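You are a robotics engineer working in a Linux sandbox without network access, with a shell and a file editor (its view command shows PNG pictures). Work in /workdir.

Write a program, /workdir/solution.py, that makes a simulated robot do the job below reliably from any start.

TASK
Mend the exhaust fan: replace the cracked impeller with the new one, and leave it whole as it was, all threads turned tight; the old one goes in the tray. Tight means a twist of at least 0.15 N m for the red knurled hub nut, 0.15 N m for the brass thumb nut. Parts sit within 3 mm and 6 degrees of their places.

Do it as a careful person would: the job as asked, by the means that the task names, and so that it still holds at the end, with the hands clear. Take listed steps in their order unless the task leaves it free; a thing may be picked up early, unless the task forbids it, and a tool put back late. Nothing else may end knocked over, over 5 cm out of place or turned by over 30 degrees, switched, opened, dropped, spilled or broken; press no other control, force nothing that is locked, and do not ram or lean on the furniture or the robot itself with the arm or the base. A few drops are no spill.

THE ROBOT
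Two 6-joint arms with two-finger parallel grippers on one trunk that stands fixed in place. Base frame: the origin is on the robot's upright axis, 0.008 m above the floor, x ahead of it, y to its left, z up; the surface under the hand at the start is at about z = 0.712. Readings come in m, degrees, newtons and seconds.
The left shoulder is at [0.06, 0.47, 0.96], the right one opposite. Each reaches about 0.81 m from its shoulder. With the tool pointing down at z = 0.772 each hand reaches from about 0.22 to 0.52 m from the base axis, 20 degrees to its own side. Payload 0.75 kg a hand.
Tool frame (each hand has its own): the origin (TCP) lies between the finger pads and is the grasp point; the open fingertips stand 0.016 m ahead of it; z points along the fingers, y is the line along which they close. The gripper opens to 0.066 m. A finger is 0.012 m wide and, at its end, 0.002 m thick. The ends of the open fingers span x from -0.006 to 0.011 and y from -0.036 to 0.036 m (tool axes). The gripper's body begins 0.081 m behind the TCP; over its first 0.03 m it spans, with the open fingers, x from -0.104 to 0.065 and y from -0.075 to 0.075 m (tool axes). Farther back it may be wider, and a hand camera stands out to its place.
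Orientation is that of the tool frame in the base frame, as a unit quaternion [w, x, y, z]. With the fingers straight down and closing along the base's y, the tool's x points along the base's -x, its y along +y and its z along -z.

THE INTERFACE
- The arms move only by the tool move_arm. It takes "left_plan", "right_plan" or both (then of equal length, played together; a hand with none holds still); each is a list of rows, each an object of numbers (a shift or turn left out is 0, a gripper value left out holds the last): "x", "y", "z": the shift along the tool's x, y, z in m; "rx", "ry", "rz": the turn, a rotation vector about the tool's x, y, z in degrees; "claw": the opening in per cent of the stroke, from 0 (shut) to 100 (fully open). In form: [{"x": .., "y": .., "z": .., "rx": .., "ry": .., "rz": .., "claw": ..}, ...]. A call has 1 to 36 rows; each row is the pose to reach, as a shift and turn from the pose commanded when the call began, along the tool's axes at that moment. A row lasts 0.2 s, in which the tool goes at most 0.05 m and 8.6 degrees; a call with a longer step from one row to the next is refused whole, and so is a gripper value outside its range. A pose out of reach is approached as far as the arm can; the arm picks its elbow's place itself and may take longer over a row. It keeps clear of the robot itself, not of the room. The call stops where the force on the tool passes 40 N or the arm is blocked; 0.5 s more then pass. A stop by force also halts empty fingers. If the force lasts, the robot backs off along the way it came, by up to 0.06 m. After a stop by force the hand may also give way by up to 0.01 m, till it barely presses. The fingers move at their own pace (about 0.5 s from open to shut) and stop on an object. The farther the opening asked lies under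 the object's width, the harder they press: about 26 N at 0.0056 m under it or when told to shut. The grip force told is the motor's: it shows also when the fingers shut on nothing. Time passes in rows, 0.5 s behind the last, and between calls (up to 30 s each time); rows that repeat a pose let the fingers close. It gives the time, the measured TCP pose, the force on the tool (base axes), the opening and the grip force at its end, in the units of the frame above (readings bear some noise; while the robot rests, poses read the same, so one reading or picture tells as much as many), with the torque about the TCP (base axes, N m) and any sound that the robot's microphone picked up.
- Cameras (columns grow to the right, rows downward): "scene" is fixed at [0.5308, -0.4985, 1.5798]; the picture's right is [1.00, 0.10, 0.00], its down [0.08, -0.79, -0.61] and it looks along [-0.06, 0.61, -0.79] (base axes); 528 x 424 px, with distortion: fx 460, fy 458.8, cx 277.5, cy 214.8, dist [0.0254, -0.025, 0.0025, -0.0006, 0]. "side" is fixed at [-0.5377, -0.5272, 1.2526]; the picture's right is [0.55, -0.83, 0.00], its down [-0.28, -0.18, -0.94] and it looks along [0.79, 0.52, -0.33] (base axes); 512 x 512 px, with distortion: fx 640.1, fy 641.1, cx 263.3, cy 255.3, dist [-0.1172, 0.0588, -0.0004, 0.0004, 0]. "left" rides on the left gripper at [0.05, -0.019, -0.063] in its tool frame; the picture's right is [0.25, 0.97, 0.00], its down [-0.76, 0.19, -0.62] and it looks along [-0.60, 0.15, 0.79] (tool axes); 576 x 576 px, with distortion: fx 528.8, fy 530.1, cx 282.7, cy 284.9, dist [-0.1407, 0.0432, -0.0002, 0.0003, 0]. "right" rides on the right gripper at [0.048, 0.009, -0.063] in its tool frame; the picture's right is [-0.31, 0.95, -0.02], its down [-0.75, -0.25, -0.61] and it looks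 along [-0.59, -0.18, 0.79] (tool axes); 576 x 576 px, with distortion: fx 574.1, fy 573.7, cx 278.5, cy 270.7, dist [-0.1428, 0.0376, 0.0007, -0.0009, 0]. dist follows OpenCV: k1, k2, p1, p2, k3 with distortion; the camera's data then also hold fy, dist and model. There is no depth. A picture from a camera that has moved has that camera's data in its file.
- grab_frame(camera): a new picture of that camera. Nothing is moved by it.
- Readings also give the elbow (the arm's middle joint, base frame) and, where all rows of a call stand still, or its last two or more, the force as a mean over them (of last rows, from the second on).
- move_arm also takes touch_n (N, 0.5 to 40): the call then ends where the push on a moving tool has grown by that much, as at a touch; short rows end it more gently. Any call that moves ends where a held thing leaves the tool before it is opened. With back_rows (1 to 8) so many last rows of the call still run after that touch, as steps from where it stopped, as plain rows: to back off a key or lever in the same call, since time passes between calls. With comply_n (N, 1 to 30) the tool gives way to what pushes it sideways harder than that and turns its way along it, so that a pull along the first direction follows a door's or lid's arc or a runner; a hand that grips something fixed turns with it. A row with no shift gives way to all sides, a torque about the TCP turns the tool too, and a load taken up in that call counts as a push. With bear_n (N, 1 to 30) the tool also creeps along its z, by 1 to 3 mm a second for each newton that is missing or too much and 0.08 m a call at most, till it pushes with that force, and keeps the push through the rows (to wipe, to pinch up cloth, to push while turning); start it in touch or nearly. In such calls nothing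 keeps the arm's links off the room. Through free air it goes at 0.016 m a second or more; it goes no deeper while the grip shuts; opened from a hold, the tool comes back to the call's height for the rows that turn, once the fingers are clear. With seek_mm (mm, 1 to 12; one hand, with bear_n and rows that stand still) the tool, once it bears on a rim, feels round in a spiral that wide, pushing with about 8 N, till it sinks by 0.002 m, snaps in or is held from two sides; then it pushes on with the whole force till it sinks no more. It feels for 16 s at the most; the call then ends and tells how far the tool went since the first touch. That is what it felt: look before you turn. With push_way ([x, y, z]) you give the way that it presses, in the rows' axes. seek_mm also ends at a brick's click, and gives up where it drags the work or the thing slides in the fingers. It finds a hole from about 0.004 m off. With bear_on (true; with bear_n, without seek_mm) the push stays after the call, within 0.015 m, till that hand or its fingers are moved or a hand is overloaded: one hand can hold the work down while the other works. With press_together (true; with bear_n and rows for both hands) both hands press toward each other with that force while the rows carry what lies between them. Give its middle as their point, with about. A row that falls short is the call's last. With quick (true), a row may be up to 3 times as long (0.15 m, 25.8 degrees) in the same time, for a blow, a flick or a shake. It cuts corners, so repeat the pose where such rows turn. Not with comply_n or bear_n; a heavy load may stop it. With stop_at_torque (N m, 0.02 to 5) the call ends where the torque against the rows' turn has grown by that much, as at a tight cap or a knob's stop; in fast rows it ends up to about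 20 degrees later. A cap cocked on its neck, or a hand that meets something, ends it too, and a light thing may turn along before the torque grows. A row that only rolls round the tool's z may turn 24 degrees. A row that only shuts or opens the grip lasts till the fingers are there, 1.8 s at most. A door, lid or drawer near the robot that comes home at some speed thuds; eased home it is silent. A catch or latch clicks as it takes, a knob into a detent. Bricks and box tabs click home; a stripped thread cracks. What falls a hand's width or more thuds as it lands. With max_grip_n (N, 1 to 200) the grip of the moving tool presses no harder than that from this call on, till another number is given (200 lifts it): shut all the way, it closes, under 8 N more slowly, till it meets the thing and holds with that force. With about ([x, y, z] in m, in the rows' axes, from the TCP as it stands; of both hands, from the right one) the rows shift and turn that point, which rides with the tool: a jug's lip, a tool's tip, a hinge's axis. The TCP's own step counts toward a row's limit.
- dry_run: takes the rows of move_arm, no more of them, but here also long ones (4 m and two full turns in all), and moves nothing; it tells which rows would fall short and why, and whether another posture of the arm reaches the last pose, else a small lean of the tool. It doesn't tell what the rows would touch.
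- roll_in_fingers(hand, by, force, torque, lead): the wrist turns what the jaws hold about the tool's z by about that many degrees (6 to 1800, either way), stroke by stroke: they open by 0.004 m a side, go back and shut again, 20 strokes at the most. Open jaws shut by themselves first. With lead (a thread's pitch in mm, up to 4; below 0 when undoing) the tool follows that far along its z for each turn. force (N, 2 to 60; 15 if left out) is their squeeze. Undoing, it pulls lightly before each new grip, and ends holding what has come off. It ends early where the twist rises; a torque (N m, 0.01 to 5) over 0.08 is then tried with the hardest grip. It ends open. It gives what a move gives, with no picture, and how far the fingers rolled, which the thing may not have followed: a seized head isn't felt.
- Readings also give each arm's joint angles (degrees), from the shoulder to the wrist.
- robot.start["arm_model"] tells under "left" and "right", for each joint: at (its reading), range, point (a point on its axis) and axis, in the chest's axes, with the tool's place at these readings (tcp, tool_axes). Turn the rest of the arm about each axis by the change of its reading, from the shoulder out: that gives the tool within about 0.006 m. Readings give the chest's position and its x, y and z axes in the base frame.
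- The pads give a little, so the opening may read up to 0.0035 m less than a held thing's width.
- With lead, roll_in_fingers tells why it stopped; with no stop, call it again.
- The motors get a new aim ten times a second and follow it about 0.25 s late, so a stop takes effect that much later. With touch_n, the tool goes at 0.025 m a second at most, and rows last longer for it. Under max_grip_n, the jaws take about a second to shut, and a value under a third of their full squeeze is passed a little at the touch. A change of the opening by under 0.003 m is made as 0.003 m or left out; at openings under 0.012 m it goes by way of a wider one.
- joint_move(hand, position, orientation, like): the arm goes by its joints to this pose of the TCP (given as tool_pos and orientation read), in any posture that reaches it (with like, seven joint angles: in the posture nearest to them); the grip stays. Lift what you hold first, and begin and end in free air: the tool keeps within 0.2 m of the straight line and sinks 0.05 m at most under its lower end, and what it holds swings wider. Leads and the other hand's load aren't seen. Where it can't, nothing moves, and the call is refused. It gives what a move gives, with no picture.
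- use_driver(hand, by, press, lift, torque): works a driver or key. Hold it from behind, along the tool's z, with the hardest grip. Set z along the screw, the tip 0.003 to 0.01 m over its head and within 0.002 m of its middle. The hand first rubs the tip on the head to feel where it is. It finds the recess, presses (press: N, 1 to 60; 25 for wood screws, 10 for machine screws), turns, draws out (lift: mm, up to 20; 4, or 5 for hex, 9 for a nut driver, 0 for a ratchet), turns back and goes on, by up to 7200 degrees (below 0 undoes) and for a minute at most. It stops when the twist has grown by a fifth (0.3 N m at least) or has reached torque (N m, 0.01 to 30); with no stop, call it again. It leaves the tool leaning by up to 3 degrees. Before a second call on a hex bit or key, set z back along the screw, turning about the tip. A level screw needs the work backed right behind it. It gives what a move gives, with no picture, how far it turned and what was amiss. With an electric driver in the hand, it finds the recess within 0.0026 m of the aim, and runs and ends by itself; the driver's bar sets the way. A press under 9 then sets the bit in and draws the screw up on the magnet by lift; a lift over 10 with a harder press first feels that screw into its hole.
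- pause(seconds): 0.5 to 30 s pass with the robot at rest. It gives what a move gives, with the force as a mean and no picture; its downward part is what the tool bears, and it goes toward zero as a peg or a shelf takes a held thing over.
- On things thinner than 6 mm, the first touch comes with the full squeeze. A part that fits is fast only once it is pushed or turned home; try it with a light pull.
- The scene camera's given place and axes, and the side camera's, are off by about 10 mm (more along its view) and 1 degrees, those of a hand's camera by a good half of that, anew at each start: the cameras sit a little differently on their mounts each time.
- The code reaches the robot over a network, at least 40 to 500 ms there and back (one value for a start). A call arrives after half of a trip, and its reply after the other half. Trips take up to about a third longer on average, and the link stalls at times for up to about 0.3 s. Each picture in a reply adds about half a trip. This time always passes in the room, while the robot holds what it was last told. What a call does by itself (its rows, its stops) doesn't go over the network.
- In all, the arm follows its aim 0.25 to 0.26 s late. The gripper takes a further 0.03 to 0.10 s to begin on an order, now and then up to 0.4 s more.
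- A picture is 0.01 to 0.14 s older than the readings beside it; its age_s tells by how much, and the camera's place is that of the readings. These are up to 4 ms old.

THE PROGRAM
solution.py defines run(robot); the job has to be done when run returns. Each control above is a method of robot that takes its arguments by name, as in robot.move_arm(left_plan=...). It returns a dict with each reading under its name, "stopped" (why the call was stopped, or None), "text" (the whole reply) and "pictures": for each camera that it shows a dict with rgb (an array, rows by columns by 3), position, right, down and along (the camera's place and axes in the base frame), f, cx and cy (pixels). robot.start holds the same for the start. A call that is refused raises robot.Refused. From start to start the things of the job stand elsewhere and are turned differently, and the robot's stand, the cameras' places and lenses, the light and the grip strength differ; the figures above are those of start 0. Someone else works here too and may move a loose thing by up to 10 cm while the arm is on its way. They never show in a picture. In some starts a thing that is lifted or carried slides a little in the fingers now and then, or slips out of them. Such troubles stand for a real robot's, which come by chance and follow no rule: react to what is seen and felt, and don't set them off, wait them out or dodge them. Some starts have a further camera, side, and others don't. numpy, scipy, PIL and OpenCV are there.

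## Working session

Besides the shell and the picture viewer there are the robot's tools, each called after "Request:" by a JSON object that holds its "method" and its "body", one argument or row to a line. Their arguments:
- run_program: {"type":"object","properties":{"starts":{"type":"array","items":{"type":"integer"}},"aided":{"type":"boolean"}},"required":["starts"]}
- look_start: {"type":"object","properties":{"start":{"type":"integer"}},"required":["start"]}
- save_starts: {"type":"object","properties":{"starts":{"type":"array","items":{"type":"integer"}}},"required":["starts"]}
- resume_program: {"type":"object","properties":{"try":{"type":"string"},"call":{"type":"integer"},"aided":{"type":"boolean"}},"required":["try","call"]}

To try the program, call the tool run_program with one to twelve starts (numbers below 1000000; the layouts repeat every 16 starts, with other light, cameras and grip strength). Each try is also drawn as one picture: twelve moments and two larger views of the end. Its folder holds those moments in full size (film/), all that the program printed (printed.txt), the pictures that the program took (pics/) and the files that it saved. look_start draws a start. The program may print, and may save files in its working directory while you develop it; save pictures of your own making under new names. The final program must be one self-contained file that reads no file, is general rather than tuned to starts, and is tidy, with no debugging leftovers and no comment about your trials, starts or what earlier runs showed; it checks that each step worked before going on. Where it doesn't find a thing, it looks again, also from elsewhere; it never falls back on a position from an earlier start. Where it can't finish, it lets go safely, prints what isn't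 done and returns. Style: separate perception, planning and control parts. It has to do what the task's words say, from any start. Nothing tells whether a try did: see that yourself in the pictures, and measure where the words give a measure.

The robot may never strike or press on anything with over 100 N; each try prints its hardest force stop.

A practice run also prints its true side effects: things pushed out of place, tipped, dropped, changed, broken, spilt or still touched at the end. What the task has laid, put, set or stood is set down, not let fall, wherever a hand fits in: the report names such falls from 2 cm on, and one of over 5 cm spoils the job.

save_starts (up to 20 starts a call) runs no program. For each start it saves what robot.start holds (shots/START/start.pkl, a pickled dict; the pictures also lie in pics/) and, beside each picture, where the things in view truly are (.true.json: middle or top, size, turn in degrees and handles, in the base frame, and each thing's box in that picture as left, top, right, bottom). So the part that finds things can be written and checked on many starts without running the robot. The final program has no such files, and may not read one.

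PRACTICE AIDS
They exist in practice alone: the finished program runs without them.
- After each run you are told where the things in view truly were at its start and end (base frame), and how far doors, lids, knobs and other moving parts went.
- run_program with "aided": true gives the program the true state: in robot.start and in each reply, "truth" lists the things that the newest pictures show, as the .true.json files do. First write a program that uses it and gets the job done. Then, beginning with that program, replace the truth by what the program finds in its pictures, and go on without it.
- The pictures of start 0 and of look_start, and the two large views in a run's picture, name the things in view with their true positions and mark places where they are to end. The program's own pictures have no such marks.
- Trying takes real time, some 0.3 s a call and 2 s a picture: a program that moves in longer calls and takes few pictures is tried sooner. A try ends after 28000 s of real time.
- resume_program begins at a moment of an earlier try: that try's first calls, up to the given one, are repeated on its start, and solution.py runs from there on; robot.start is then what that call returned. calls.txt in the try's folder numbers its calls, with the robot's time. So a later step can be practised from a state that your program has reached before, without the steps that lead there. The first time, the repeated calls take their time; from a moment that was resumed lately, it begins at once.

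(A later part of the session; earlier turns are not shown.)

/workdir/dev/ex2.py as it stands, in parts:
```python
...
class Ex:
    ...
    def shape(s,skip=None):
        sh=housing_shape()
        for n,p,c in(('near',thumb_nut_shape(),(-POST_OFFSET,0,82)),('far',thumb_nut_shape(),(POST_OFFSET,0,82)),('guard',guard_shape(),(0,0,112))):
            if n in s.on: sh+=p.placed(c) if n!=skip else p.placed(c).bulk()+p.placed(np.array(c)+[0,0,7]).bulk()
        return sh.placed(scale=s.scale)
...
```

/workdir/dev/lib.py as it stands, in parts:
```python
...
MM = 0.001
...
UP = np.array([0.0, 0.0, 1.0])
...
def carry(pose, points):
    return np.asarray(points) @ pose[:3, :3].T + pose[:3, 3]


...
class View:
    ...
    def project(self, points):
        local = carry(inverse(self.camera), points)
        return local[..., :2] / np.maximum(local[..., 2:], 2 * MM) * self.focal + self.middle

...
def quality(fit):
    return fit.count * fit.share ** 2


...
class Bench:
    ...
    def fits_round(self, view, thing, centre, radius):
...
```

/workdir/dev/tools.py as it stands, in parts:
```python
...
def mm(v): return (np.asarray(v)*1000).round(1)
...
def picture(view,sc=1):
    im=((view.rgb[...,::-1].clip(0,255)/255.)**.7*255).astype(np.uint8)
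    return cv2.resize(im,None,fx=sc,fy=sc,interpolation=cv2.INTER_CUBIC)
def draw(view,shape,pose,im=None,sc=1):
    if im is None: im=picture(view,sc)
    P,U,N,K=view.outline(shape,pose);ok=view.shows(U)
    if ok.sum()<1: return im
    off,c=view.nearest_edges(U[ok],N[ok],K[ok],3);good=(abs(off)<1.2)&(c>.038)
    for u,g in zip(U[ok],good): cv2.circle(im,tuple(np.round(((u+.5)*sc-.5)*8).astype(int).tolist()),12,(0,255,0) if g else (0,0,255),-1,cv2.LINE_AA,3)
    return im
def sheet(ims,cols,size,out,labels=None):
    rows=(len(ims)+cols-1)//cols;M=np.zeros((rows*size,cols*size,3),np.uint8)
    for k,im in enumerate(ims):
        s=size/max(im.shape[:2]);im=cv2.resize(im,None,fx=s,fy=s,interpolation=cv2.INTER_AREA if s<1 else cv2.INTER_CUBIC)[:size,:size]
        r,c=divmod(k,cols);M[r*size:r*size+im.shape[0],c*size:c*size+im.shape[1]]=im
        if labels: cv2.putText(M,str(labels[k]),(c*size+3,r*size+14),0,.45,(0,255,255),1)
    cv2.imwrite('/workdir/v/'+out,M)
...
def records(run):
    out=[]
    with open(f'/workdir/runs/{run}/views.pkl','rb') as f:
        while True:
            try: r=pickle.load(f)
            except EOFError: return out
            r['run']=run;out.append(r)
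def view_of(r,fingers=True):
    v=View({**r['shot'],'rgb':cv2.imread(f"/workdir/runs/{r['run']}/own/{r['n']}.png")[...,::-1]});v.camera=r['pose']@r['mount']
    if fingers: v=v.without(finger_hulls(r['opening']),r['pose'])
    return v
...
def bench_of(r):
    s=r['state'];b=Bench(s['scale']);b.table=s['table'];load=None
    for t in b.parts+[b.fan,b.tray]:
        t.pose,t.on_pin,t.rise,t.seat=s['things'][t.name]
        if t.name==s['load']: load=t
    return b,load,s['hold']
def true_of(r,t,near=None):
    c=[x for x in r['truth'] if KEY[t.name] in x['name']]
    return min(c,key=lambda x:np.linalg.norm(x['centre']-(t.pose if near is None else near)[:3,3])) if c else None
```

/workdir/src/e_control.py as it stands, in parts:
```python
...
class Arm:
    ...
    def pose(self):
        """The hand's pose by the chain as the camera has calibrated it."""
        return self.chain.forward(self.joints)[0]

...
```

View /workdir/runs/043_start140/film.png

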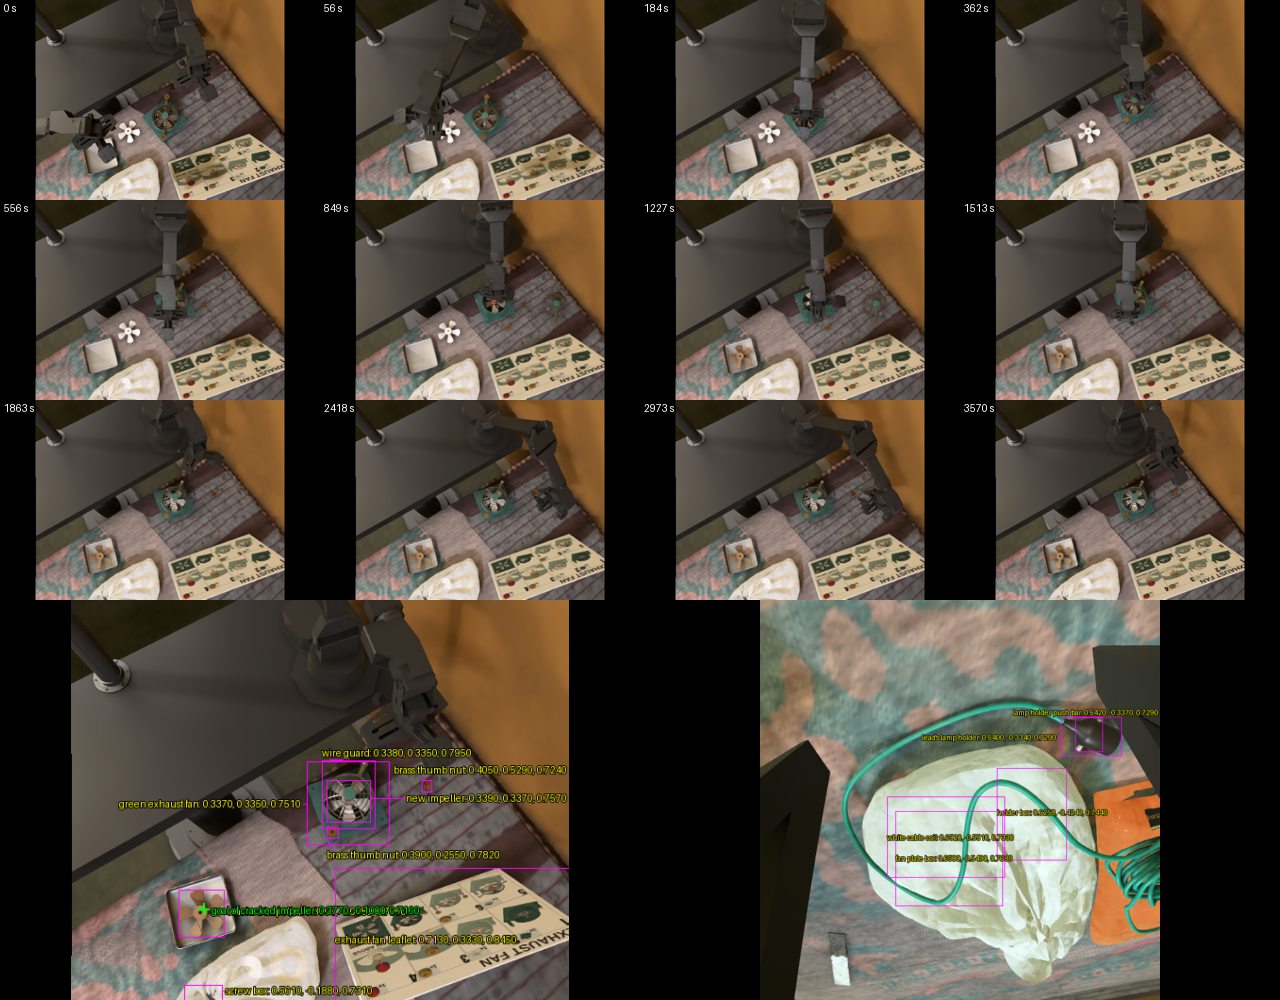

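```bash
cd /workdir && cat src/b_shapes.py; cat dev/t60.py
```

```text
# ======================================================================================
# Shapes of the things (own frames with z up from the foot, nominal sizes in millimetres)
# ======================================================================================

# Kinds of edge: any change of colour, the border of something green, the border of something
# dark. The last two run with the thing on their left.
STEP, GREEN, DARK = range(3)

# An edge with a bulge is the outline of a tube of that radius, to the right of its middle line.
Edges = namedtuple("Edges", "points tangents kinds bulges")
Cylinder = namedtuple("Cylinder", "x y radius bore bottom top")


def hidden(points, eye, cylinders):
    """Which points lie behind one of the cylinders."""
    behind = np.zeros(len(points), bool)
    rays = eye - points
    climb = np.where(abs(rays[:, 2]) < 1e-9, 1e-9, rays[:, 2])
    run = np.maximum((rays[:, :2] ** 2).sum(1), 1e-12)
    for x, y, radius, bore, bottom, top in cylinders:
        enter, leave = np.sort(np.clip(([[bottom], [top]] - points[:, 2]) / climb, 0, 1), 0)
        offsets = points[:, :2] - (x, y)
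        nearest = np.clip(-(offsets * rays[:, :2]).sum(1) / run, enter, leave)
        shares = np.array([nearest, enter, leave])[..., None]
        radii = np.linalg.norm(offsets + shares * rays[:, :2], axis=2)
        behind |= (leave - enter > 1e-3) & (radii[0] < 0.99 * radius) & (radii.max(0) > bore)
    return behind


class Shape:
    """Edges to look for, upright cylinders that hide edges, and convex hulls of the bulk."""

    def __init__(self, edges=(), solids=(), hulls=()):
        self.edges, self.solids, self.hulls = list(edges), list(solids), list(hulls)

    def __add__(self, other):
        return Shape(self.edges + other.edges, self.solids + other.solids,
                     self.hulls + other.hulls)

    @property
    def count(self):
        return sum(len(edges.points) for edges in self.edges)

    @cached_property
    def corners(self):
        return np.concatenate(self.hulls)

    @property
    def radius(self):
        return np.linalg.norm(self.corners[:, :2], axis=1).max()

    def laid(self, position, rotation):
        """The pose in which the shape, turned that way, lies on a level surface at a position."""
        corners = self.corners @ rotation.T
        return pose_of(position - np.r_[corners.mean(0)[:2], corners[:, 2].min()], rotation)

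    def placed(self, shift=(0, 0, 0), yaw=0.0, scale=1.0):
        """The shape scaled and turned about its origin, and then shifted."""
        pose, lift = upright(shift, yaw), shift[2]
        edges = [Edges(carry(pose, scale * points), along @ pose[:3, :3].T, kinds, scale * bulges)
                 for points, along, kinds, bulges in self.edges]
        solids = [Cylinder(*carry(pose, (x, y, 0))[:2], radius, bore, bottom + lift, top + lift)
                  for x, y, radius, bore, bottom, top in scale * np.array(self.solids)]
        return Shape(edges, solids, [carry(pose, scale * hull) for hull in self.hulls])

    def repeated(self, count):
        return sum((self.placed(yaw=2 * np.pi * k / count) for k in range(count)), Shape())

    def contours(self, eye):
        points, tangents, kinds, bulges = (np.concatenate(column) for column in zip(*self.edges))
        sideways = np.cross(tangents, eye - points)
        sine = np.clip(abs(bulges) / np.maximum(np.linalg.norm(sideways, axis=1), 1e-9), 0, 1)
        points = (points + (bulges * np.sqrt(1 - sine ** 2))[:, None] * unit(sideways)
                  + (abs(bulges) * sine)[:, None] * unit(np.cross(sideways, tangents)))
        return points, tangents, kinds

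    def seen_from(self, eye):
        """Points, tangents and kinds of the edges that the eye can see."""
        contours = self.contours(eye)
        visible = ~hidden(contours[0], eye, self.solids)
        return [column[visible] for column in contours]


def edge(points, tangents, kind, bulge):
    count = len(points)
    return Shape([Edges(points, tangents, np.full(count, kind), np.full(count, float(bulge)))])


def line(start, end, count, kind=STEP, bulge=0):
    start, end = np.array(start, float), np.array(end, float)
    shares = (np.arange(count)[:, None] + 0.7) / (count + 0.4)
    return edge(start + shares * (end - start), np.tile(unit(end - start), (count, 1)), kind, bulge)


def ring(radius, height, count, bulge=0):
    angles = np.arange(count) * 2 * np.pi / count
    return edge(radius * around(angles) + height * UP, around(angles + np.pi / 2), STEP, bulge)


def tube(start, end, radius, count):
    return line(start, end, count, bulge=radius) + line(start, end, count, bulge=-radius)


def wire(corners):
    """The bulk of a thin wire."""
    ball = 1.2 * np.r_[np.eye(3), -np.eye(3)]
    return Shape(hulls=[np.r_[start + ball, end + ball]
                        for start, end in zip(corners, corners[1:])])


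def solid(radius, bottom, top, bore=0):
    circle = radius * around(np.arange(16) * np.pi / 8)
    return Shape(solids=[Cylinder(0, 0, radius, bore, bottom, top)],
                 hulls=[np.r_[circle + bottom * UP, circle + top * UP]])


def block(low, high):
    return Shape(hulls=[np.array(list(product(*zip(low, high))), float)])


def column(radius, bottom, top, count):
    """An upright cylinder with its flanks and its top edge."""
    flank_count = int(np.clip(count * (top - bottom) / (6 * radius), 2, 10))
    return (solid(radius, bottom, top) + ring(radius, top, count)
            + tube(bottom * UP, top * UP, radius, flank_count))


FINGER_TIP = 16 * MM


def finger_corner(opening, side, back, camera_side, outer):
    """A corner of a finger's cross-section, `back` behind its tip, in the tool frame."""
    x = 7.6 * MM + 0.209 * back if camera_side else -2.3 * MM - 0.335 * back
    y = 1.9 * MM + 0.415 * back if outer else 0.087 * back
    return x, side * (opening / 2 + y), FINGER_TIP - back


def fingers_shape(opening):
    outline = (((0, True, False), (0, False, False), 10),
               ((0, False, False), (30 * MM, False, False), 16),
               ((20 * MM, True, True), (0, True, True), 16))
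    return sum((line(*[finger_corner(opening, side, *end) for end in (start, stop)][::side],
                     count, DARK)
                for side in (-1, 1) for start, stop, count in outline), Shape())


def finger_hulls(opening):
    return [np.array([finger_corner(opening, side, back, camera_side, outer)
                      for back in np.linspace(0, 70 * MM, 5)
                      for camera_side in (True, False) for outer in (True, False)])
            for side in (-1, 1)]


def hand_points():
    """Points on the gripper's body and its camera, in the tool frame."""
    body = grid((85, 75, 20), (21.25, 25, 20)) + (-20, 0, -101)
    camera = grid((15, 45, 0), (15, 15, 1)) + (55, 0, -50)
    wrist = grid((40, 40, 60), (20, 20, 30)) + (0, 0, -180)
    return np.r_[body, camera, wrist] * MM


POST_OFFSET, STUD_TOP, SHAFT_TOP, HUB_SEAT, TRAY_FLOOR = 100.7, 76.8, 81.8, 32, 4


def housing_shape():
    """The square plate with the duct; the two posts stand on the x axis."""
    corner = 85 * np.sqrt(2)
    plate = line((corner, 0, 3), (0, corner, 3), 40, GREEN).repeated(4)
    plate += block((-85, -85, 0), (85, 85, 3)).placed(yaw=45 * DEG)
    hole = ring(3, 3, 10).placed((0, 101, 0))
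    post = (tube(6 * UP, 58 * UP, 7.9, 8) + solid(7.9, 0, 61)).placed((POST_OFFSET, 0, 0))
    return plate + (hole + post).repeated(2) + solid(66.25, 0, 61, bore=62.6)


def rim_shape():
    return ring(66.25, 61, 60) + ring(62.6, 61, 60)


def hub_shape():
    return column(17.05, 14, 29.8, 36) + solid(17.05, 0, 14) + ring(4.3, 29.8, 12)


def impeller_shape():
    """A tall hub with five pitched blades low on it; the first one lies along x."""
    pitch = turn((24 * DEG, 0, 0))
    half = [(20, 7.75), (45, 16.55), (50.5, 16.5), (54.5, 11), (56.5, 3)]
    corners = [pitch @ (u, side * v, 0) + 10 * UP for side in (-1, 1) for u, v in half[::-side]]
    blade = Shape(hulls=[np.array(corners + [10 * UP])])
    for first, count in ((0, 7), (3, 3), (5, 3), (8, 7)):
        blade += line(corners[first], corners[first + 1], count, bulge=0.8)
    return blade.repeated(5) + hub_shape()


def motor_shape():
    return ring(25.85, 27, 30)


def shaft_shape():
    return tube(36 * UP, 71 * UP, 3.9, 10) + solid(3.9, 30, 80) + ring(3.05, SHAFT_TOP, 14)


def stud_shape():
    return tube(65 * UP, 74 * UP, 2.8, 3) + solid(2.8, 61, 75) + ring(2, STUD_TOP, 8)


def collar_shape():
    return column(10.5, 0, 10, 36) + ring(10.5, 0, 30) + ring(4.3, 10, 14) + ring(4.3, 0, 14)


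def hub_nut_shape():
    dome = ring(6.5, 12.2, 60, bulge=6.5) + solid(11, 0, 16.5) + solid(7, 0, 19)
    knurl = solid(13, 0, 14) + tube(2 * UP, 11 * UP, 13.3, 4)
    return knurl + ring(13, 0, 48) + ring(13, 14, 36) + dome + ring(4.2, 0, 14)


def thumb_nut_shape():
    neck = solid(7, 0, 6) + ring(7, 0, 20) + ring(3.23, 0, 12)
    return column(12.88, 6, 16.9, 40) + ring(3.23, 16.9, 12) + ring(13, 6, 30) + neck


def guard_shape():
    """A dome of wire rings with a knob on top and two eyed arms along x."""
    shape = (ring(14.5, 49.3, 40, bulge=1.5) + tube(38 * UP, 48 * UP, 16, 3) + ring(16, 36.6, 30)
             + solid(16.15, 36.6, 49.3))
    rings = [(26, 37.1), (37, 33), (47, 26), (57, 16), (63.8, 4.9)]
    circle = around(np.arange(25) * np.pi / 12)
    for radius, height in rings:
        flanks = ring(radius - 0.75, height, 18) + ring(radius + 0.65, height, 18)
        shape += flanks.placed(yaw=10 * DEG) + wire(radius * circle + (height - 0.7) * UP)
    spoke = wire([np.array([radius, 0, height - 1]) for radius, height in [(16, 39)] + rings])
    eye = ring(9.05, 3.8, 16) + ring(3.55, 3.8, 10) + solid(9, 0, 3.7)
    arm = line((68, 4.9, 3.8), (92, 4.9, 3.8), 7) + line((68, -4.9, 3.8), (92, -4.9, 3.8), 7)
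    arm += block((62, -5, 0), (95, 5, 3.8)) + eye.placed((POST_OFFSET, 0, 0))
    return shape + spoke.repeated(6) + arm.repeated(2)


def tray_shape():
    rim = line((66, 73.5, 20), (-66, 73.5, 20), 24) + line((73, 68, 20), (68, 73, 20), 1)
    wall = rim + line((60, 71, 2), (-60, 71, 2), 10) + block((-77, 71, 0), (77, 77, 20))
    return wall.repeated(4) + block((-80, -80, 0), (80, 80, TRAY_FLOOR))


from tools import *
run=sys.argv[1];k=int(sys.argv[2]);ns=[int(a) for a in sys.argv[3:]];ims=[];L=[]
for r in records(run):
    if r['n'] not in ns: continue
    b,load,hold=bench_of(r);p=b.parts[k];v=view_of(r)
    f=locate(v,p.shape,levelled(p.pose),spread(1.5*MM,.5*DEG,1e-4,1.5*MM),4)
    alts=[refine(v,p.shape,s,spread(1.5*MM,.5*DEG,1e-4,.2*MM),reaches=(4,3,3)) for s in [v.onto_level(f.pose,f.pose[2,3]+d*MM) for d in(-3,-2,-1,0,1,2)]]
    print(r['n'],'rise %.2f'%(1000*(f.pose-b.above_seat(p,0))[2,3]),'%.2f/%d'%f[2:],mm(np.sqrt(np.diag(f.covariance)[:3])),'tilt %.1f'%(tilt_of(f.pose)/DEG),['%.1f:%d'%(1000*(a.pose-b.above_seat(p,0))[2,3],a.count) for a in alts],true_of(r,p)['foot_top_z'])
    im=draw(v,p.shape,f.pose,sc=2);u=(v.project(carry(f.pose,8*MM*UP))*2).astype(int);ims.append(im[max(u[1]-230,0):u[1]+230,max(u[0]-230,0):u[0]+230]);L.append(r['n'])
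sheet(ims,3,420,'a.png',L)
```

```bash
cd /workdir && cat src/c_perception.py
```

```text
# ======================================================================================
# Perception
# ======================================================================================

# `count` edge points of a shape were matched, which is `share` of those in view.
Fit = namedtuple("Fit", "pose covariance share count")
REACHES = (10, 8, 6, 4, 3, 3)

# Tints, as weights on the logarithms of red, green and blue.
BRASS, RED = (0.6, 0.4, -1), (1, -0.7, -0.3)


def spread(shift, tilt, yaw=1e-4, height=None):
    """A covariance for the pose of a thing, from standard deviations in the outer axes."""
    return np.diag([shift, shift, shift if height is None else height, tilt, tilt, yaw]) ** 2


class View:
    """One picture, freed of lens distortion, with the pose of its camera."""

    BORDER = 16
    DIRECTIONS = 16

    def __init__(self, picture):
        self.focal = np.array([picture["f"], picture.get("fy", picture["f"])])
        self.middle = np.array([picture["cx"], picture["cy"]]) + self.BORDER
        raw, straight = np.eye(3), np.eye(3)
        raw[:2] = np.c_[np.diag(self.focal), self.middle - self.BORDER]
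        straight[:2] = np.c_[np.diag(self.focal), self.middle]
        rows, columns = picture["rgb"].shape[:2]
        x, y = cv2.initUndistortRectifyMap(
            raw, np.array(picture.get("dist", np.zeros(5)), float), None, straight,
            (columns + 2 * self.BORDER, rows + 2 * self.BORDER), cv2.CV_32F)
        smooth = cv2.GaussianBlur(np.float32(picture["rgb"]), (0, 0), 0.6)
        self.rgb = cv2.remap(smooth, x, y, cv2.INTER_LINEAR, borderMode=cv2.BORDER_REPLICATE)
        self.free = np.uint8((x > 3) & (x < columns - 4) & (y > 3) & (y < rows - 4))
        self.free[[0, -1]] = self.free[:, [0, -1]] = 0
        left, _, right = np.linalg.svd(np.c_[picture["right"], picture["down"], picture["along"]])
        self.camera = pose_of(picture["position"], left @ right)
        self.maps = {}

    def project(self, points):
        local = carry(inverse(self.camera), points)
        return local[..., :2] / np.maximum(local[..., 2:], 2 * MM) * self.focal + self.middle

    def homogeneous(self, points):
        """Three rows: the points' columns and rows times their depths, and the depths."""
        local = carry(inverse(self.camera), points)
        local[:, :2] = local[:, :2] * self.focal + local[:, 2:] * self.middle
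        return np.ascontiguousarray(local.T, np.float32)

    def onto_level(self, pose, height):
        """An upright pose, slid along the line of sight to a given height."""
        eye = self.camera[:3, 3]
        ray = pose[:3, 3] - eye
        return upright(eye + ray * (height - eye[2]) / ray[2], yaw_of(pose))

    def without(self, hulls, pose, margin=5):
        """The view less what lies behind these convex sets of points."""
        view = copy(self)
        view.free, view.maps = self.free.copy(), {}
        for points in hulls:
            outline = cv2.convexHull(np.int32(np.round(self.project(carry(pose, points)))))
            cv2.fillConvexPoly(view.free, outline, 0)
            cv2.polylines(view.free, [outline], True, 0, 2 * margin)
        return view

    def index(self, pixels):
        """Rows and columns of the pixels; those outside fall on the picture's unused border."""
        whole = np.clip(pixels + 0.5, 0, np.array(self.free.shape[::-1]) - 1).astype(np.int32)
        return whole[..., 1], whole[..., 0]

    def shows(self, pixels):
        return self.free[self.index(pixels)] > 0

    def tone(self, tint):
        return np.log(self.rgb + 25) @ np.float32(tint)

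    def outline(self, shape, pose):
        """The shape's visible edges: outer points, pixels, normals in the picture and kinds."""
        own, tangents, kinds = shape.seen_from(carry(inverse(pose), self.camera[:3, 3]))
        points = carry(pose, own)
        pixels = self.project(points)
        along = unit(self.project(carry(pose, own + 0.1 * MM * tangents)) - pixels)
        return points, pixels, np.c_[-along[:, 1], along[:, 0]], kinds

    def nearest_edges(self, pixels, normals, kinds, reach):
        """For each pixel the offset along its normal to the likeliest edge, and its contrast."""
        steps = np.arange(-reach - 3, reach + 3.01, 0.5)
        lines = pixels[:, None] + steps[:, None] * normals[:, None]
        sideways = np.c_[normals[:, 1], -normals[:, 0]][:, None]
        profile = np.mean([cv2.remap(self.rgb, np.float32(lines + k * sideways), None,
                                     cv2.INTER_LINEAR, borderMode=cv2.BORDER_REPLICATE)
                           for k in range(-2, 3)], 0)
        level = profile.mean((1, 2))[:, None] + 20
        jump = profile[:, 8:-4] - profile[:, 4:-8]
        step = np.linalg.norm(jump, axis=2) / level / 1.7
        green = np.log((profile[..., 1] + 12) / (profile[..., 0] + 12))
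        response = np.choose(kinds[:, None], [
            step,
            (step / 2 + (green[:, 4:-8] - green[:, 8:-4]).clip(0))
            * (green[:, :-12] - green[:, 12:] > 0.06),
            jump.mean(2).clip(0) / level])
        steps = steps[7:-7]
        before, here, after = response[:, :-2], response[:, 1:-1], response[:, 2:]
        peaks = here * ((here >= before) & (here > after))
        merit = np.sqrt(peaks) * np.exp(-0.5 * (steps / (0.8 * reach)) ** 2)
        best = np.arange(len(pixels)), merit.argmax(1)
        bend = np.minimum(before[best] - 2 * here[best] + after[best], -1e-9)
        fraction = np.clip(0.5 * (before[best] - after[best]) / bend, -0.5, 0.5)
        return steps[best[1]] + 0.5 * fraction, peaks[best]

    @cached_property
    def gradients(self):
        tones = cv2.GaussianBlur(np.log(self.rgb + 12), (0, 0), 1.0)
        return cv2.Sobel(tones, -1, 1, 0, scale=1 / 8), cv2.Sobel(tones, -1, 0, 1, scale=1 / 8)

    def evidence(self, kind, direction, slack):
        """How much each pixel looks like lying within `slack` of an edge of this kind."""
        if (kind, direction, slack) in self.maps:
            return self.maps[kind, direction, slack]
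        cos, sin = around(np.array(direction * 2 * np.pi / self.DIRECTIONS))[:2].tolist()
        across = cv2.addWeighted(self.gradients[0], cos, self.gradients[1], sin, 0)
        along = cv2.addWeighted(self.gradients[0], -sin, self.gradients[1], cos, 0)
        if kind == STEP:
            mix = np.full((1, 3), 280.0)
            strength = (np.sqrt(cv2.transform(across * across, mix))
                        - 1.5 * np.sqrt(cv2.transform(along * along, mix)))
        else:
            mix = np.array([[33.0, -33, 0]] if kind == GREEN else [[8.0, 8, 8]])
            strength = cv2.transform(across, mix) - 1.5 * abs(cv2.transform(along, mix))
        near = cv2.dilate(np.clip(strength - 0.1, 0, 1) * self.free, disc(slack))
        clutter = 0.12 + 0.6 * cv2.blur(near, (12 * slack,) * 2)
        self.maps[kind, direction, slack] = self.free * (
            cv2.GaussianBlur(near, (0, 0), 0.6 * slack) - clutter)
        return self.maps[kind, direction, slack]


def refine(view, shape, expected, covariance, start=None, reaches=REACHES):
    """Fits the shape's pose to the edges in the picture, weighed against what was expected."""
    pose = expected if start is None else start
    trust = np.linalg.inv(covariance)
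    for reach in reaches:
        outline = view.outline(shape, pose)
        points, pixels, normals, kinds = (column[view.shows(outline[1])] for column in outline)
        if len(points) < 6:
            return Fit(expected, covariance, 0.0, 0)
        reach = min(reach, 2 + int(0.17 * outline[1].std(0).sum()))
        offsets, contrast = view.nearest_edges(pixels, normals, kinds, reach)
        slopes = np.stack([((view.project(points + 1e-5 * axis) - pixels) * normals).sum(1) / 1e-5
                           for axis in np.eye(3)], 1)
        jacobian = np.c_[slopes, np.cross(points - pose[:3, 3], slopes)]
        clarity = np.clip((contrast - 0.02) / 0.06, 0, 1)
        step, pull = np.zeros(6), trust @ gap(pose, expected)
        for width in reach * np.array([1, 0.6, 0.35, 0.25]):
            weighted = jacobian.T * clarity / (1 + ((offsets - jacobian @ step) / width) ** 2) ** 2
            information = weighted @ jacobian + trust
            step = np.linalg.solve(information, weighted @ offsets + pull)
        pose = nudged(pose, step)
    matched = (abs(offsets - jacobian @ step) < 1.2) & (clarity > 0.3)
    return Fit(pose, np.linalg.inv(information), matched.mean(), matched.sum())


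def ladder(half, step):
    return np.arange(-round(half / step), round(half / step) + 1) * step


def grid(halves, steps):
    axes = np.meshgrid(*[ladder(half, step) for half, step in zip(halves, steps)])
    return np.stack([axis.ravel() for axis in axes], 1)


def candidates(view, shape, middle, ranges, slack, thinning=1):
    """Scores poses within the ranges (x, y, z, yaw) of the middle one; gives the best few."""
    points = view.outline(shape, middle)[0]
    ray = points.mean(0) - view.camera[:3, 3]
    pitch = 1.3 * slack * np.linalg.norm(ray) / view.focal[0]
    radius = np.linalg.norm(points - points.mean(0), axis=1).mean()
    lattice = grid(ranges[:3], (pitch, pitch, pitch * max(abs(ray[2]), radius) / radius))
    batches, found = np.array_split(lattice, 1 + len(lattice) // 20000), []
    for yaw, shifts in product(ladder(ranges[3], pitch / radius), batches):
        moves = view.homogeneous(view.camera[:3, 3] + shifts)
        pose = nudged(middle, np.r_[0, 0, 0, 0, 0, yaw])
        points, _, normals, kinds = (column[::thinning] for column in view.outline(shape, pose))
        turns = np.arctan2(normals[:, 1], normals[:, 0]) / (2 * np.pi)
        directions = np.round(turns * view.DIRECTIONS).astype(int)
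        directions %= np.where(kinds == STEP, view.DIRECTIONS // 2, view.DIRECTIONS)
        scores = np.zeros(len(shifts), np.float32)
        for kind, direction in set(zip(kinds, directions)):
            alike = points[(kinds == kind) & (directions == direction)]
            x, y, depth = view.homogeneous(alike)[:, :, None] + moves[:, None]
            depth = np.maximum(depth, 2 * MM)
            scores += cv2.remap(view.evidence(kind, direction, slack), x / depth, y / depth,
                                cv2.INTER_NEAREST).sum(0)
        for _ in range(3):
            best = scores.argmax()
            found.append((scores[best], shifted(pose, shifts[best])))
            scores[np.linalg.norm(shifts - shifts[best], axis=1) < 3 * pitch] = -np.inf
    return found


def foremost(scored, count):
    return [pose for _, pose in sorted(scored, key=lambda one: -one[0])[:count]]


def quality(fit):
    return fit.count * fit.share ** 2


def best_of(fits):
    return max(fits, key=quality, default=Fit(None, None, 0.0, 0))


def most_agreed(fits):
    """Of fits in several views, the one that the others bear out best."""
    def support(fit):
        return quality(fit) + sum(quality(other) for other in fits
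                                  if distance(fit.pose, other.pose) < 20 * MM) * 3

    return max(fits, key=support, default=None)


def locate(view, shape, expected, covariance, slack=3):
    """Finds the shape anywhere within 2.5 standard deviations of the expected pose."""
    ranges = 2.5 * np.sqrt(np.diag(covariance))[[0, 1, 2, 5]]
    starts = foremost(candidates(view, shape, expected, ranges, slack), 4)
    return best_of(refine(view, shape, expected, covariance, start) for start in starts)


def search(view, shape, centre, radius, period, tilt, height):
    """Fits of a shape that lies like the pose `centre`, within `radius` of it, turned any way.

    `tilt` and `height` are the standard deviations of the level that it lies on.
    """
    size = min(0.4 * (view.camera - centre)[2, 3], 2 * radius)
    corners = grid((size / 2, size / 2, 0), [size / 2] * 3)
    ranges = (size / 2, size / 2, 2 * height, period / 2)
    covariance = spread(30 * MM, tilt, 10 * DEG if period else 1e-4, height)
    tiles = [shifted(centre, shift) for shift in grid((radius, radius, 0), [size] * 3)]
    for tile in tiles:
        if view.shows(view.project(tile[:3, 3] + corners)).sum() > 1:
            scored = candidates(view, shape, tile, ranges, 5, 1 + shape.count // 180)
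            for start in foremost(scored, 3 if len(tiles) > 1 else 12):
                expected = shifted(start, (centre - start)[2, 3] * UP)
                yield refine(view, shape, expected, covariance, start, (14, 12) + REACHES)


def disc(radius):
    return cv2.getStructuringElement(cv2.MORPH_ELLIPSE, (2 * round(radius) + 1,) * 2)


def patches(view, tint, radius, height):
    """Where on a level a patch of that radius has most of a tint beyond its surroundings."""
    steps = ladder(1.6 * (view.camera[2, 3] - height), radius / 5)
    points = np.stack(np.meshgrid(*view.camera[:2, 3:] + steps, height), -1)[:, :, 0]
    pixels = np.float32(view.project(points))
    tone = cv2.remap(view.tone(tint), pixels, None, cv2.INTER_LINEAR,
                     borderMode=cv2.BORDER_REPLICATE)
    excess = cv2.morphologyEx(cv2.blur(tone, (3, 3)), cv2.MORPH_TOPHAT, disc(10))
    excess = cv2.GaussianBlur(excess * view.shows(pixels), (0, 0), 2.5)
    peaks = (excess == cv2.dilate(excess, disc(7))) & (excess > 0.28)
    return foremost(zip(excess[peaks], points[peaks]), 4)


def stands_out(view, tint, points):
    """Whether the outline of a convex set of points has more of a tint within it than round it."""
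    pixels, rays = view.project(points), around(np.arange(24) * np.pi / 12)[:, :2]
    middle = (pixels.min(0) + pixels.max(0)) / 2
    radii = (((pixels - middle) @ rays.T).max(0) / np.maximum(rays @ rays.T, 1e-3)).min(1)
    rings = np.array([0.5, 0.6, 0.7, 0.8, 1.3, 1.45, 1.6])[:, None, None] * radii[:, None] * rays
    tones = cv2.blur(view.tone(tint), (3, 3))[view.index(middle + rings)]
    return np.percentile(tones[:4].mean(0) - tones[4:].mean(0), 25) > 0.18


def find_mount(view, mount, opening):
    """Corrects where a hand camera sits by where it sees the fingers."""
    view = copy(view)
    view.camera = mount
    fit = locate(view, fingers_shape(opening), np.eye(4), spread(7 * MM, 0.5 * DEG, 0.5 * DEG))
    return fit._replace(pose=inverse(fit.pose) @ mount)


Sighting = namedtuple("Sighting", "joints camera fit")
Calibration = namedtuple("Calibration", "chain mount size landmark misfit")


def wobble(point, pivot, shift, angle):
    """The covariance of a pose at `point` that is seen from an unsure pose at `pivot`."""
    arm = lever(point[:3, 3] - pivot[:3, 3])
    return arm @ spread(shift, angle, angle) @ arm.T


def sight(view, joints, shape, pose, rough):
    """A sighting of a landmark whose pose is known well or roughly, if the view shows it."""
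    if view.shows(view.outline(shape, pose)[1]).sum() < 150:
        return None
    doubt = (8 * MM, 2.5 * DEG) if rough else (5 * MM, 1 * DEG)
    fit = locate(view, shape, pose, wobble(pose, view.camera, *doubt), 5)
    fit = refine(view, shape, fit.pose, spread(20 * MM, 5 * DEG, 5 * DEG))
    return Sighting(joints, view.camera, fit) if fit.share > 0.65 and fit.count > 120 else None


def calibrate(chain, mount, sightings, landmark, known):
    """Corrects an arm and its camera so that all sightings of an upright landmark agree.

    Unless the landmark is known, its pose and its size are found too.
    """
    freedom = 1e-3 if known else 1
    deviations = np.r_[np.array([1.5, 1.5, 1.5, 3, 2, 3, 0.5, 0.5, 0.5]) * DEG, [6 * MM] * 3,
                       freedom * np.array([0.05, 0.05, 0.05, 0, 0, 10 * DEG, 0.04])]
    whiteners = [np.linalg.inv(np.linalg.cholesky(
        4 * fit.covariance + wobble(fit.pose, camera, 0.6 * MM, 0.15 * DEG)))
        for _, camera, fit in sightings]

    def explain(numbers):
        offsets, twist, shift, step, growth = np.split(numbers * deviations, [6, 9, 12, 18])
        size, place = 1 + growth[0], nudged(landmark, step)
        arm = chain.corrected(offsets, shift)
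        pivot = 0.5 * FINGER_TIP * UP
        seat = pose_of(pivot, turn(twist)) @ shifted(mount, -pivot)
        misfit = []
        for (joints, camera, fit), whitener in zip(sightings, whiteners):
            local = inverse(camera) @ fit.pose
            local[:3, 3] *= size
            misfit.append(whitener @ gap(place, arm.forward(joints)[0] @ seat @ local))
        return Calibration(arm, seat, size, place, np.concatenate(misfit))

    return explain(least_squares(lambda numbers: np.r_[explain(numbers).misfit, numbers],
                                 np.zeros(len(deviations)), loss="soft_l1", f_scale=3).x)


def bare_table(views, points):
    """Which points of a level grid lie on a bare surface: there the views show the same pattern."""
    window = (21, 21)
    patterns = []
    for view in views:
        pixels = np.float32(view.project(points))
        tone = cv2.remap(np.log(cv2.blur(view.rgb, (3, 3)).sum(2) + 30), pixels, None,
                         cv2.INTER_LINEAR)
        detail = cv2.GaussianBlur(tone, (0, 0), 1) - cv2.GaussianBlur(tone, (0, 0), 3)
        detail /= np.sqrt(cv2.GaussianBlur(detail * detail, (0, 0), 3)) + 1e-3
        patterns.append(detail * view.shows(pixels))
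    likeness = np.zeros(points.shape[:2])
    for first, second in combinations(patterns, 2):
        energy = np.maximum(cv2.blur(first * first, window), cv2.blur(second * second, window))
        for shift in product(range(-2, 3), repeat=2):
            common = cv2.blur(first * np.roll(second, shift, (0, 1)), window)
            likeness = np.maximum(likeness, common / (energy + 0.05))
    return likeness > 0.55


class Thing:
    """Something with a shape, a last known pose, and the turn after which it looks the same."""

    def __init__(self, name, shape, period=0.0):
        self.name, self.shape, self.period = name, shape, period
        self.pose = self.tint = None
        self.on_pin = False

    def turned_like(self, pose, yaw):
        """Of the poses that look like the given one, that with its yaw nearest to `yaw`."""
        angle = wrap(yaw - yaw_of(pose))
        if self.period:
            angle -= wrap(angle, self.period)
        return pose @ upright((0, 0, 0), angle)

    def period_at(self, pose):
        """The turn about the vertical after which it looks the same in that pose; 0 for any."""
        return 2 * np.pi if on_edge(pose) else self.period


class Part(Thing):
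    """A part of the fan. It sits on a pin (the shaft or the studs) that ends at `pin` height.

    It is gripped where it is `width` wide, with the fingertips `tips` above its foot. After a
    fall it may lie at one of the `tilts` (degrees). Small parts are spotted by their `tint`.
    """

    def __init__(self, name, shape, scale, seat, pin, width, tips, period=0.0, pitch=0.0,
                 tilts=(0,), tint=None):
        super().__init__(name, shape.placed(scale=scale), period)
        self.seat = upright(scale * np.array(seat, float))
        self.travel = scale * (pin - seat[2])
        self.width, self.tips, self.pitch = scale * width, scale * tips, scale * pitch
        self.tilts, self.tint = np.array(tilts) * DEG, tint
        self.holes = np.zeros((1, 3))
        self.on_pin = True
        self.rise = self.thread = 0.0
        self.engaged = self.travel

    @property
    def screwed_on(self):
        return 0 < 0.3 * self.pitch < self.engaged

    def climbs(self, rises):
        """Whether a nut that had these heights, stroke by stroke, may still be on its thread."""
        span = 2 if rises[-1] > max(self.thread - MM, 3.2 * self.pitch) else 4
        return len(rises) <= span or rises[-1] - rises[-1 - span] > 0.9 * self.pitch

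    @property
    def free_run(self):
        """How far a nut can surely run down its thread before it meets its seat."""
        return max(self.thread - self.engaged - 0.6 * MM, self.rise - 2.5 * MM)


class Bench:
    """What is known about the fan, its parts and the tray."""

    def __init__(self, scale):
        self.scale = scale
        self.fan = Thing("fan", housing_shape().placed(scale=scale), np.pi)
        self.tray = Thing("tray", tray_shape().placed(scale=MM), np.pi / 2)
        self.near_nut, self.far_nut = (
            Part(name, thumb_nut_shape(), scale, (x, 0, 65), STUD_TOP, 26, 7.3, pitch=1,
                 tilts=(0, 45, 90, 180), tint=BRASS)
            for name, x in (("near thumb nut", -POST_OFFSET), ("far thumb nut", POST_OFFSET)))
        self.guard = Part("guard", guard_shape(), scale, (0, 0, 61), STUD_TOP, 32, 40, np.pi,
                          tilts=(0, 44))
        self.guard.holes = scale * np.array([(-POST_OFFSET, 0, 0), (POST_OFFSET, 0, 0)])
        self.hub_nut = Part("hub nut", hub_nut_shape(), scale, (0, 0, 72), SHAFT_TOP, 26.6, 2.5,
                            pitch=1.25, tilts=(0, 90, 180), tint=RED)
        self.collar = Part("collar", collar_shape(), scale, (0, 0, 62), SHAFT_TOP, 21, 2.2,
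                           tilts=(0, 90), tint=BRASS)
        self.old, self.new = (
            Part(name, impeller_shape(), scale, (0, 0, HUB_SEAT), SHAFT_TOP, 34, 18.5, 72 * DEG)
            for name in ("cracked impeller", "new impeller"))
        self.new.on_pin = False
        self.fasteners = [self.near_nut, self.far_nut, self.guard, self.hub_nut, self.collar]
        self.parts = self.fasteners + [self.old, self.new]
        self.table = None

    def note(self, thing, pose):
        thing.pose = pose
        for part in self.parts:
            if part.on_pin and thing is self.fan:
                part.pose = self.above_seat(part, part.rise)

    def above_seat(self, part, rise):
        return self.fan.pose @ shifted(part.seat, rise * UP)

    def offset(self, part, pose):
        """How far at most a part's holes are beside their pins, and above their seats."""
        seat = self.above_seat(part, 0)
        gaps = carry(inverse(seat) @ part.turned_like(pose, yaw_of(seat)), part.holes) - part.holes
        return np.linalg.norm(gaps[:, :2], axis=1).max(), gaps[:, 2].max()

    def assembly(self):
        """The fan's shape with the parts that are on it, less the blades, which may turn."""
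        shape = housing_shape() + stud_shape().placed((POST_OFFSET, 0, 0)).repeated(2)
        parts = [self.near_nut, self.far_nut, self.guard]
        if not self.guard.on_pin:
            covered = self.old.on_pin or self.new.on_pin
            shape += rim_shape() + shaft_shape()
            shape += hub_shape().placed(HUB_SEAT * UP) if covered else motor_shape()
            parts = self.fasteners
        return sum((part.shape.placed(part.seat[:3, 3] + part.rise * UP)
                    for part in parts if part.on_pin), shape.placed(scale=self.scale))

    def shape_of(self, thing):
        return self.assembly() if thing is self.fan else thing.shape

    def standing(self, *besides):
        """The things whose places on the table are known."""
        things = [self.fan, self.tray] + [part for part in self.parts if not part.on_pin]
        return [thing for thing in things if thing.pose is not None and thing not in besides]

    def obstacles(self, *besides):
        return [(self.shape_of(thing), thing.pose) for thing in self.standing(*besides)]

    def in_tray(self, pose):
        return abs(carry(inverse(self.tray.pose), pose[:3, 3])[:2]).max() < 30 * MM

    def rests(self, thing, view):
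        """How a thing may lie: its tilt and height over the table, and the doubts of both."""
        if thing is self.tray:
            return [(0, 0, 1 * DEG, 0.04 * (view.camera[2, 3] - self.table))]
        if thing is self.fan or thing.pose is None:
            return [(0, 0, 1 * DEG, 3 * MM)]
        if thing.period:
            return ([(tilt, 3 * MM, 10 * DEG, 7 * MM) for tilt in thing.tilts]
                    + [(0, lift, 10 * DEG, 7 * MM) for lift in (35 * MM, 65 * MM)])
        return [(tilt, 0, 2 * DEG, 3 * MM) for tilt in thing.tilts]

    def scan(self, view, thing, near=None):
        """Good fits of a thing, best first: anywhere in the view, or close to a position."""
        others = self.standing(thing, self.tray)
        if thing in self.parts and thing.pose is not None:
            others = [part for part in self.parts if part is not thing]
        for other in others:
            view = view.without(self.shape_of(other).hulls, other.pose)
        eye, radius = view.camera[:3, 3], thing.shape.radius
        if thing.tint:
            return [fit for spot in patches(view, thing.tint, radius, self.table + 9 * MM)
                    if near is None or np.linalg.norm((spot - near)[:2]) < 40 * MM
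                    for fit in self.fits_round(view, thing, spot, 1.3 * radius)[:1]]
        area = (eye, 1.6 * (eye[2] - self.table)) if near is None else (near, 50 * MM)
        return self.fits_round(view, thing, *area)

    def fits_round(self, view, thing, centre, radius):
        fits = []
        for tilt, lift, *doubts in self.rests(thing, view):
            pose = thing.shape.laid(np.r_[centre[:2], self.table + lift], turn((tilt, 0, 0)))
            fits += search(view, self.shape_of(thing), pose, radius, thing.period_at(pose), *doubts)
        fits = [fit for fit in fits if fit.share > (0.65 if fit.count > 140 else 0.7)
                and fit.count > 0.3 * thing.shape.count]
        if thing.tint:
            fits = [fit for fit in fits
                    if stands_out(view, thing.tint, carry(fit.pose, thing.shape.corners))]
        if thing is self.tray:
            fits = [fit._replace(pose=view.onto_level(fit.pose, self.table)) for fit in fits]
        return sorted(fits, key=quality, reverse=True)
```

```bash
cd /workdir/dev && cat tools.py | head -70; cat t42.py
```

```text
import sys,pickle,json,glob,time,os
sys.path.insert(0,'/workdir/dev')
from lib import *
np.set_printoptions(suppress=True,precision=3,linewidth=190)
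def mm(v): return (np.asarray(v)*1000).round(1)
def g6(g): return '%s %s'%(mm(g[:3]),(g[3:]/DEG).round(1))
def picture(view,sc=1):
    im=((view.rgb[...,::-1].clip(0,255)/255.)**.7*255).astype(np.uint8)
    return cv2.resize(im,None,fx=sc,fy=sc,interpolation=cv2.INTER_CUBIC)
def draw(view,shape,pose,im=None,sc=1):
    if im is None: im=picture(view,sc)
    P,U,N,K=view.outline(shape,pose);ok=view.shows(U)
    if ok.sum()<1: return im
    off,c=view.nearest_edges(U[ok],N[ok],K[ok],3);good=(abs(off)<1.2)&(c>.038)
    for u,g in zip(U[ok],good): cv2.circle(im,tuple(np.round(((u+.5)*sc-.5)*8).astype(int).tolist()),12,(0,255,0) if g else (0,0,255),-1,cv2.LINE_AA,3)
    return im
def sheet(ims,cols,size,out,labels=None):
    rows=(len(ims)+cols-1)//cols;M=np.zeros((rows*size,cols*size,3),np.uint8)
    for k,im in enumerate(ims):
        s=size/max(im.shape[:2]);im=cv2.resize(im,None,fx=s,fy=s,interpolation=cv2.INTER_AREA if s<1 else cv2.INTER_CUBIC)[:size,:size]
        r,c=divmod(k,cols);M[r*size:r*size+im.shape[0],c*size:c*size+im.shape[1]]=im
        if labels: cv2.putText(M,str(labels[k]),(c*size+3,r*size+14),0,.45,(0,255,255),1)
    cv2.imwrite('/workdir/v/'+out,M)
class Fake:
    def __init__(s,start): s.start=start
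class Spy:
    """wraps the robot: numbers calls, logs them, keeps each picture's data"""
    def __init__(s,robot,n=0):
        s.robot=robot;s.start=robot.start;s.Refused=robot.Refused;s.n=n;s.last=robot.start;s.truth=robot.start.get('truth',[]);s.log=open('calls.log','w',buffering=1);s.t0=time.time()
    def __getstate__(s): return {}
    def __setstate__(s,d): pass
    def __getattr__(s,name):
        if name.startswith('_') or name=='robot': raise AttributeError(name)
        def call(**kw):
            r=getattr(s.robot,name)(**kw);s.n+=1
            if name=='grab_frame':
                s.truth=r.get('truth',[]);s.shot={k:v for k,v in r['pictures'][kw['camera']].items() if k!='rgb'};os.makedirs('own',exist_ok=True);cv2.imwrite('own/%d.png'%s.n,r['pictures'][kw['camera']]['rgb'][...,::-1],[cv2.IMWRITE_PNG_COMPRESSION,1])
                print(s.n,'picture',kw['camera'],file=s.log)
            elif name=='dry_run':
                print(s.n,'dry',r['text'][:400].replace('\n',' | '),file=s.log)
            elif 'clock' in r:
                s.last=r;h=kw.get('hand') or ('left' if 'left_plan' in kw else 'right');rows=kw.get(h+'_plan',[{}])
                ex=[l for l in r['text'].split('\n') if not l.startswith(('clock','left_','right_','chest','left joints','right joints'))]
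                print(s.n,name[:5],h[0],'t%.0f/%.0f'%(r['clock'],time.time()-s.t0),len(rows),{k:round(v*(1000 if k in 'xyz' else 1),1) for k,v in {**rows[0],**rows[-1]}.items() if abs(v)>(.001 if k in 'xyz' else 1) or k=='claw'},
                      {k:v for k,v in kw.items() if k not in(h+'_plan','hand','position','orientation')} or '',mm(r[h+'_tool_pos']),'j7',r[h+'_joint angles'][6],'F',r.get(h+'_mean force',r[h+'_force']),'Tz',r[h+'_wrist_torque'][2],'w',mm(r[h+'_gripper_width']),r[h+'_grasp_force'],ex or '',file=s.log)
            return r
        return call
    def true(s,name): return [t for t in s.truth if name in t['name']]
    def tell(s,*names):
        return '; '.join('%s %s y%d t%d'%(t['name'].split()[0]+'.'+t['name'].split()[-1],[round(x*1000) for x in t['centre'][:2]+t['foot_top_z']],t['yaw'],t['tilt']) for n in names for t in s.true(n))
def keep(spy,arm,tag,**more):
    with open('views.pkl','ab') as f:
        pickle.dump(dict(n=spy.n,tag=tag,shot=spy.shot,side=arm.side,reading=arm.reading,pose=arm.pose,mount=arm.mount.copy(),joints=arm.joints,opening=arm.opening,truth=spy.truth,**more),f)
def records(run):
    out=[]
    with open(f'/workdir/runs/{run}/views.pkl','rb') as f:
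        while True:
            try: r=pickle.load(f)
            except EOFError: return out
            r['run']=run;out.append(r)
def view_of(r,fingers=True):
    v=View({**r['shot'],'rgb':cv2.imread(f"/workdir/runs/{r['run']}/own/{r['n']}.png")[...,::-1]});v.camera=r['pose']@r['mount']
    if fingers: v=v.without(finger_hulls(r['opening']),r['pose'])
    return v
def bundle(mk,P,free,items,rngs=(10,8,6,5,4,3,3,3),tilt=.05,side=.05):
    """items: [view,pose,scale]; mk(P)->Shape in mm"""
    P=dict(P);n=len(free)
    def alledges(sh,eye): return Edges(*sh.contours(eye),None)
    for rng in rngs:
        Js=[];O=[];W=[]
"""scan in one picture: run:n:partindex"""
from tools import *
ims=[]
for a in sys.argv[1:]:
    run,n,k=a.split(':');r=[r for r in records(run) if r['n']==int(n)][0];b,_,_=bench_of(r);t=(b.parts+[b.fan,b.tray])[int(k)];v=view_of(r);t0=time.time()
    fs=b.scan(v,t);x=true_of(r,t);print(n,'true',x and (x['centre'],x['yaw'],x['tilt'],x['foot_top_z']),round(time.time()-t0))
    im=picture(v)
    for f in fs[:4]: print('  ',mm(f.pose[:3,3]),round(tilt_of(f.pose)/DEG),'%.2f/%d'%f[2:]);draw(v,b.shape_of(t),f.pose,im)
    ims.append(im)
sheet(ims,min(len(ims),2),608,'a.png')
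```

```bash
cd /workdir/dev && cat > t70.py <<'E'
from tools import *
run=sys.argv[1];k=int(sys.argv[2]);ns=[int(a) for a in sys.argv[3:]];ims=[];L=[]
for r in records(run):
    if r['n'] not in ns: continue
    b,load,hold=bench_of(r);p=b.parts[k];v=view_of(r);x=true_of(r,p)
    print(r['n'],x and (x['centre'],x['yaw'],x['tilt']))
    fs=b.fits_round(v,p,np.array(x['centre']),1.3*p.shape.radius)
    seen=[]
    for f in fs:
        if any(f.pose[:3,2]@g.pose[:3,2]>.9 for g in seen): continue
        seen.append(f);print('  ',mm(f.pose[:3,3]),f.pose[:3,2],'%.2f/%d'%f[2:],round(quality(f)))
    for f in [None]+seen[:2]+[None]*(2-len(seen[:2])):
        im=draw(v,p.shape,f.pose,sc=3) if f else picture(v,3);u=(v.project(carry(fs[0].pose,8*MM*UP))*3).astype(int);ims.append(im[max(u[1]-230,0):u[1]+230,max(u[0]-230,0):u[0]+230]);L.append(r['n'])
sheet(ims,3,400,'a.png',L)
E
timeout 300 python t70.py 043_start140 0 782 785 787
```

```text
782 ([0.407, 0.528, 0.724], 161.0, 90)
   [402.2 524.2 723.3] [0.316 0.949 0.008] 0.91/80 66
   [409.2 544.9 723.1] [-0.326 -0.946  0.007] 0.82/64 43
   [409.8 538.4 718.4] [-0.444 -0.567  0.694] 0.77/56 33
785 ([0.407, 0.528, 0.724], 161.0, 90)
   [402.7 522.8 723. ] [0.324 0.946 0.006] 0.85/78 56
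   [409.8 543.6 722.8] [-0.325 -0.946  0.005] 0.81/62 40
   [408.6 537.6 717.9] [-0.267 -0.691  0.671] 0.75/53 30
787 ([0.407, 0.528, 0.724], 161.0, 90)
   [402.7 523.6 722.3] [0.325 0.946 0.007] 0.82/75 51
   [409.7 544.1 722.3] [-0.32  -0.947  0.006] 0.78/60 36
```

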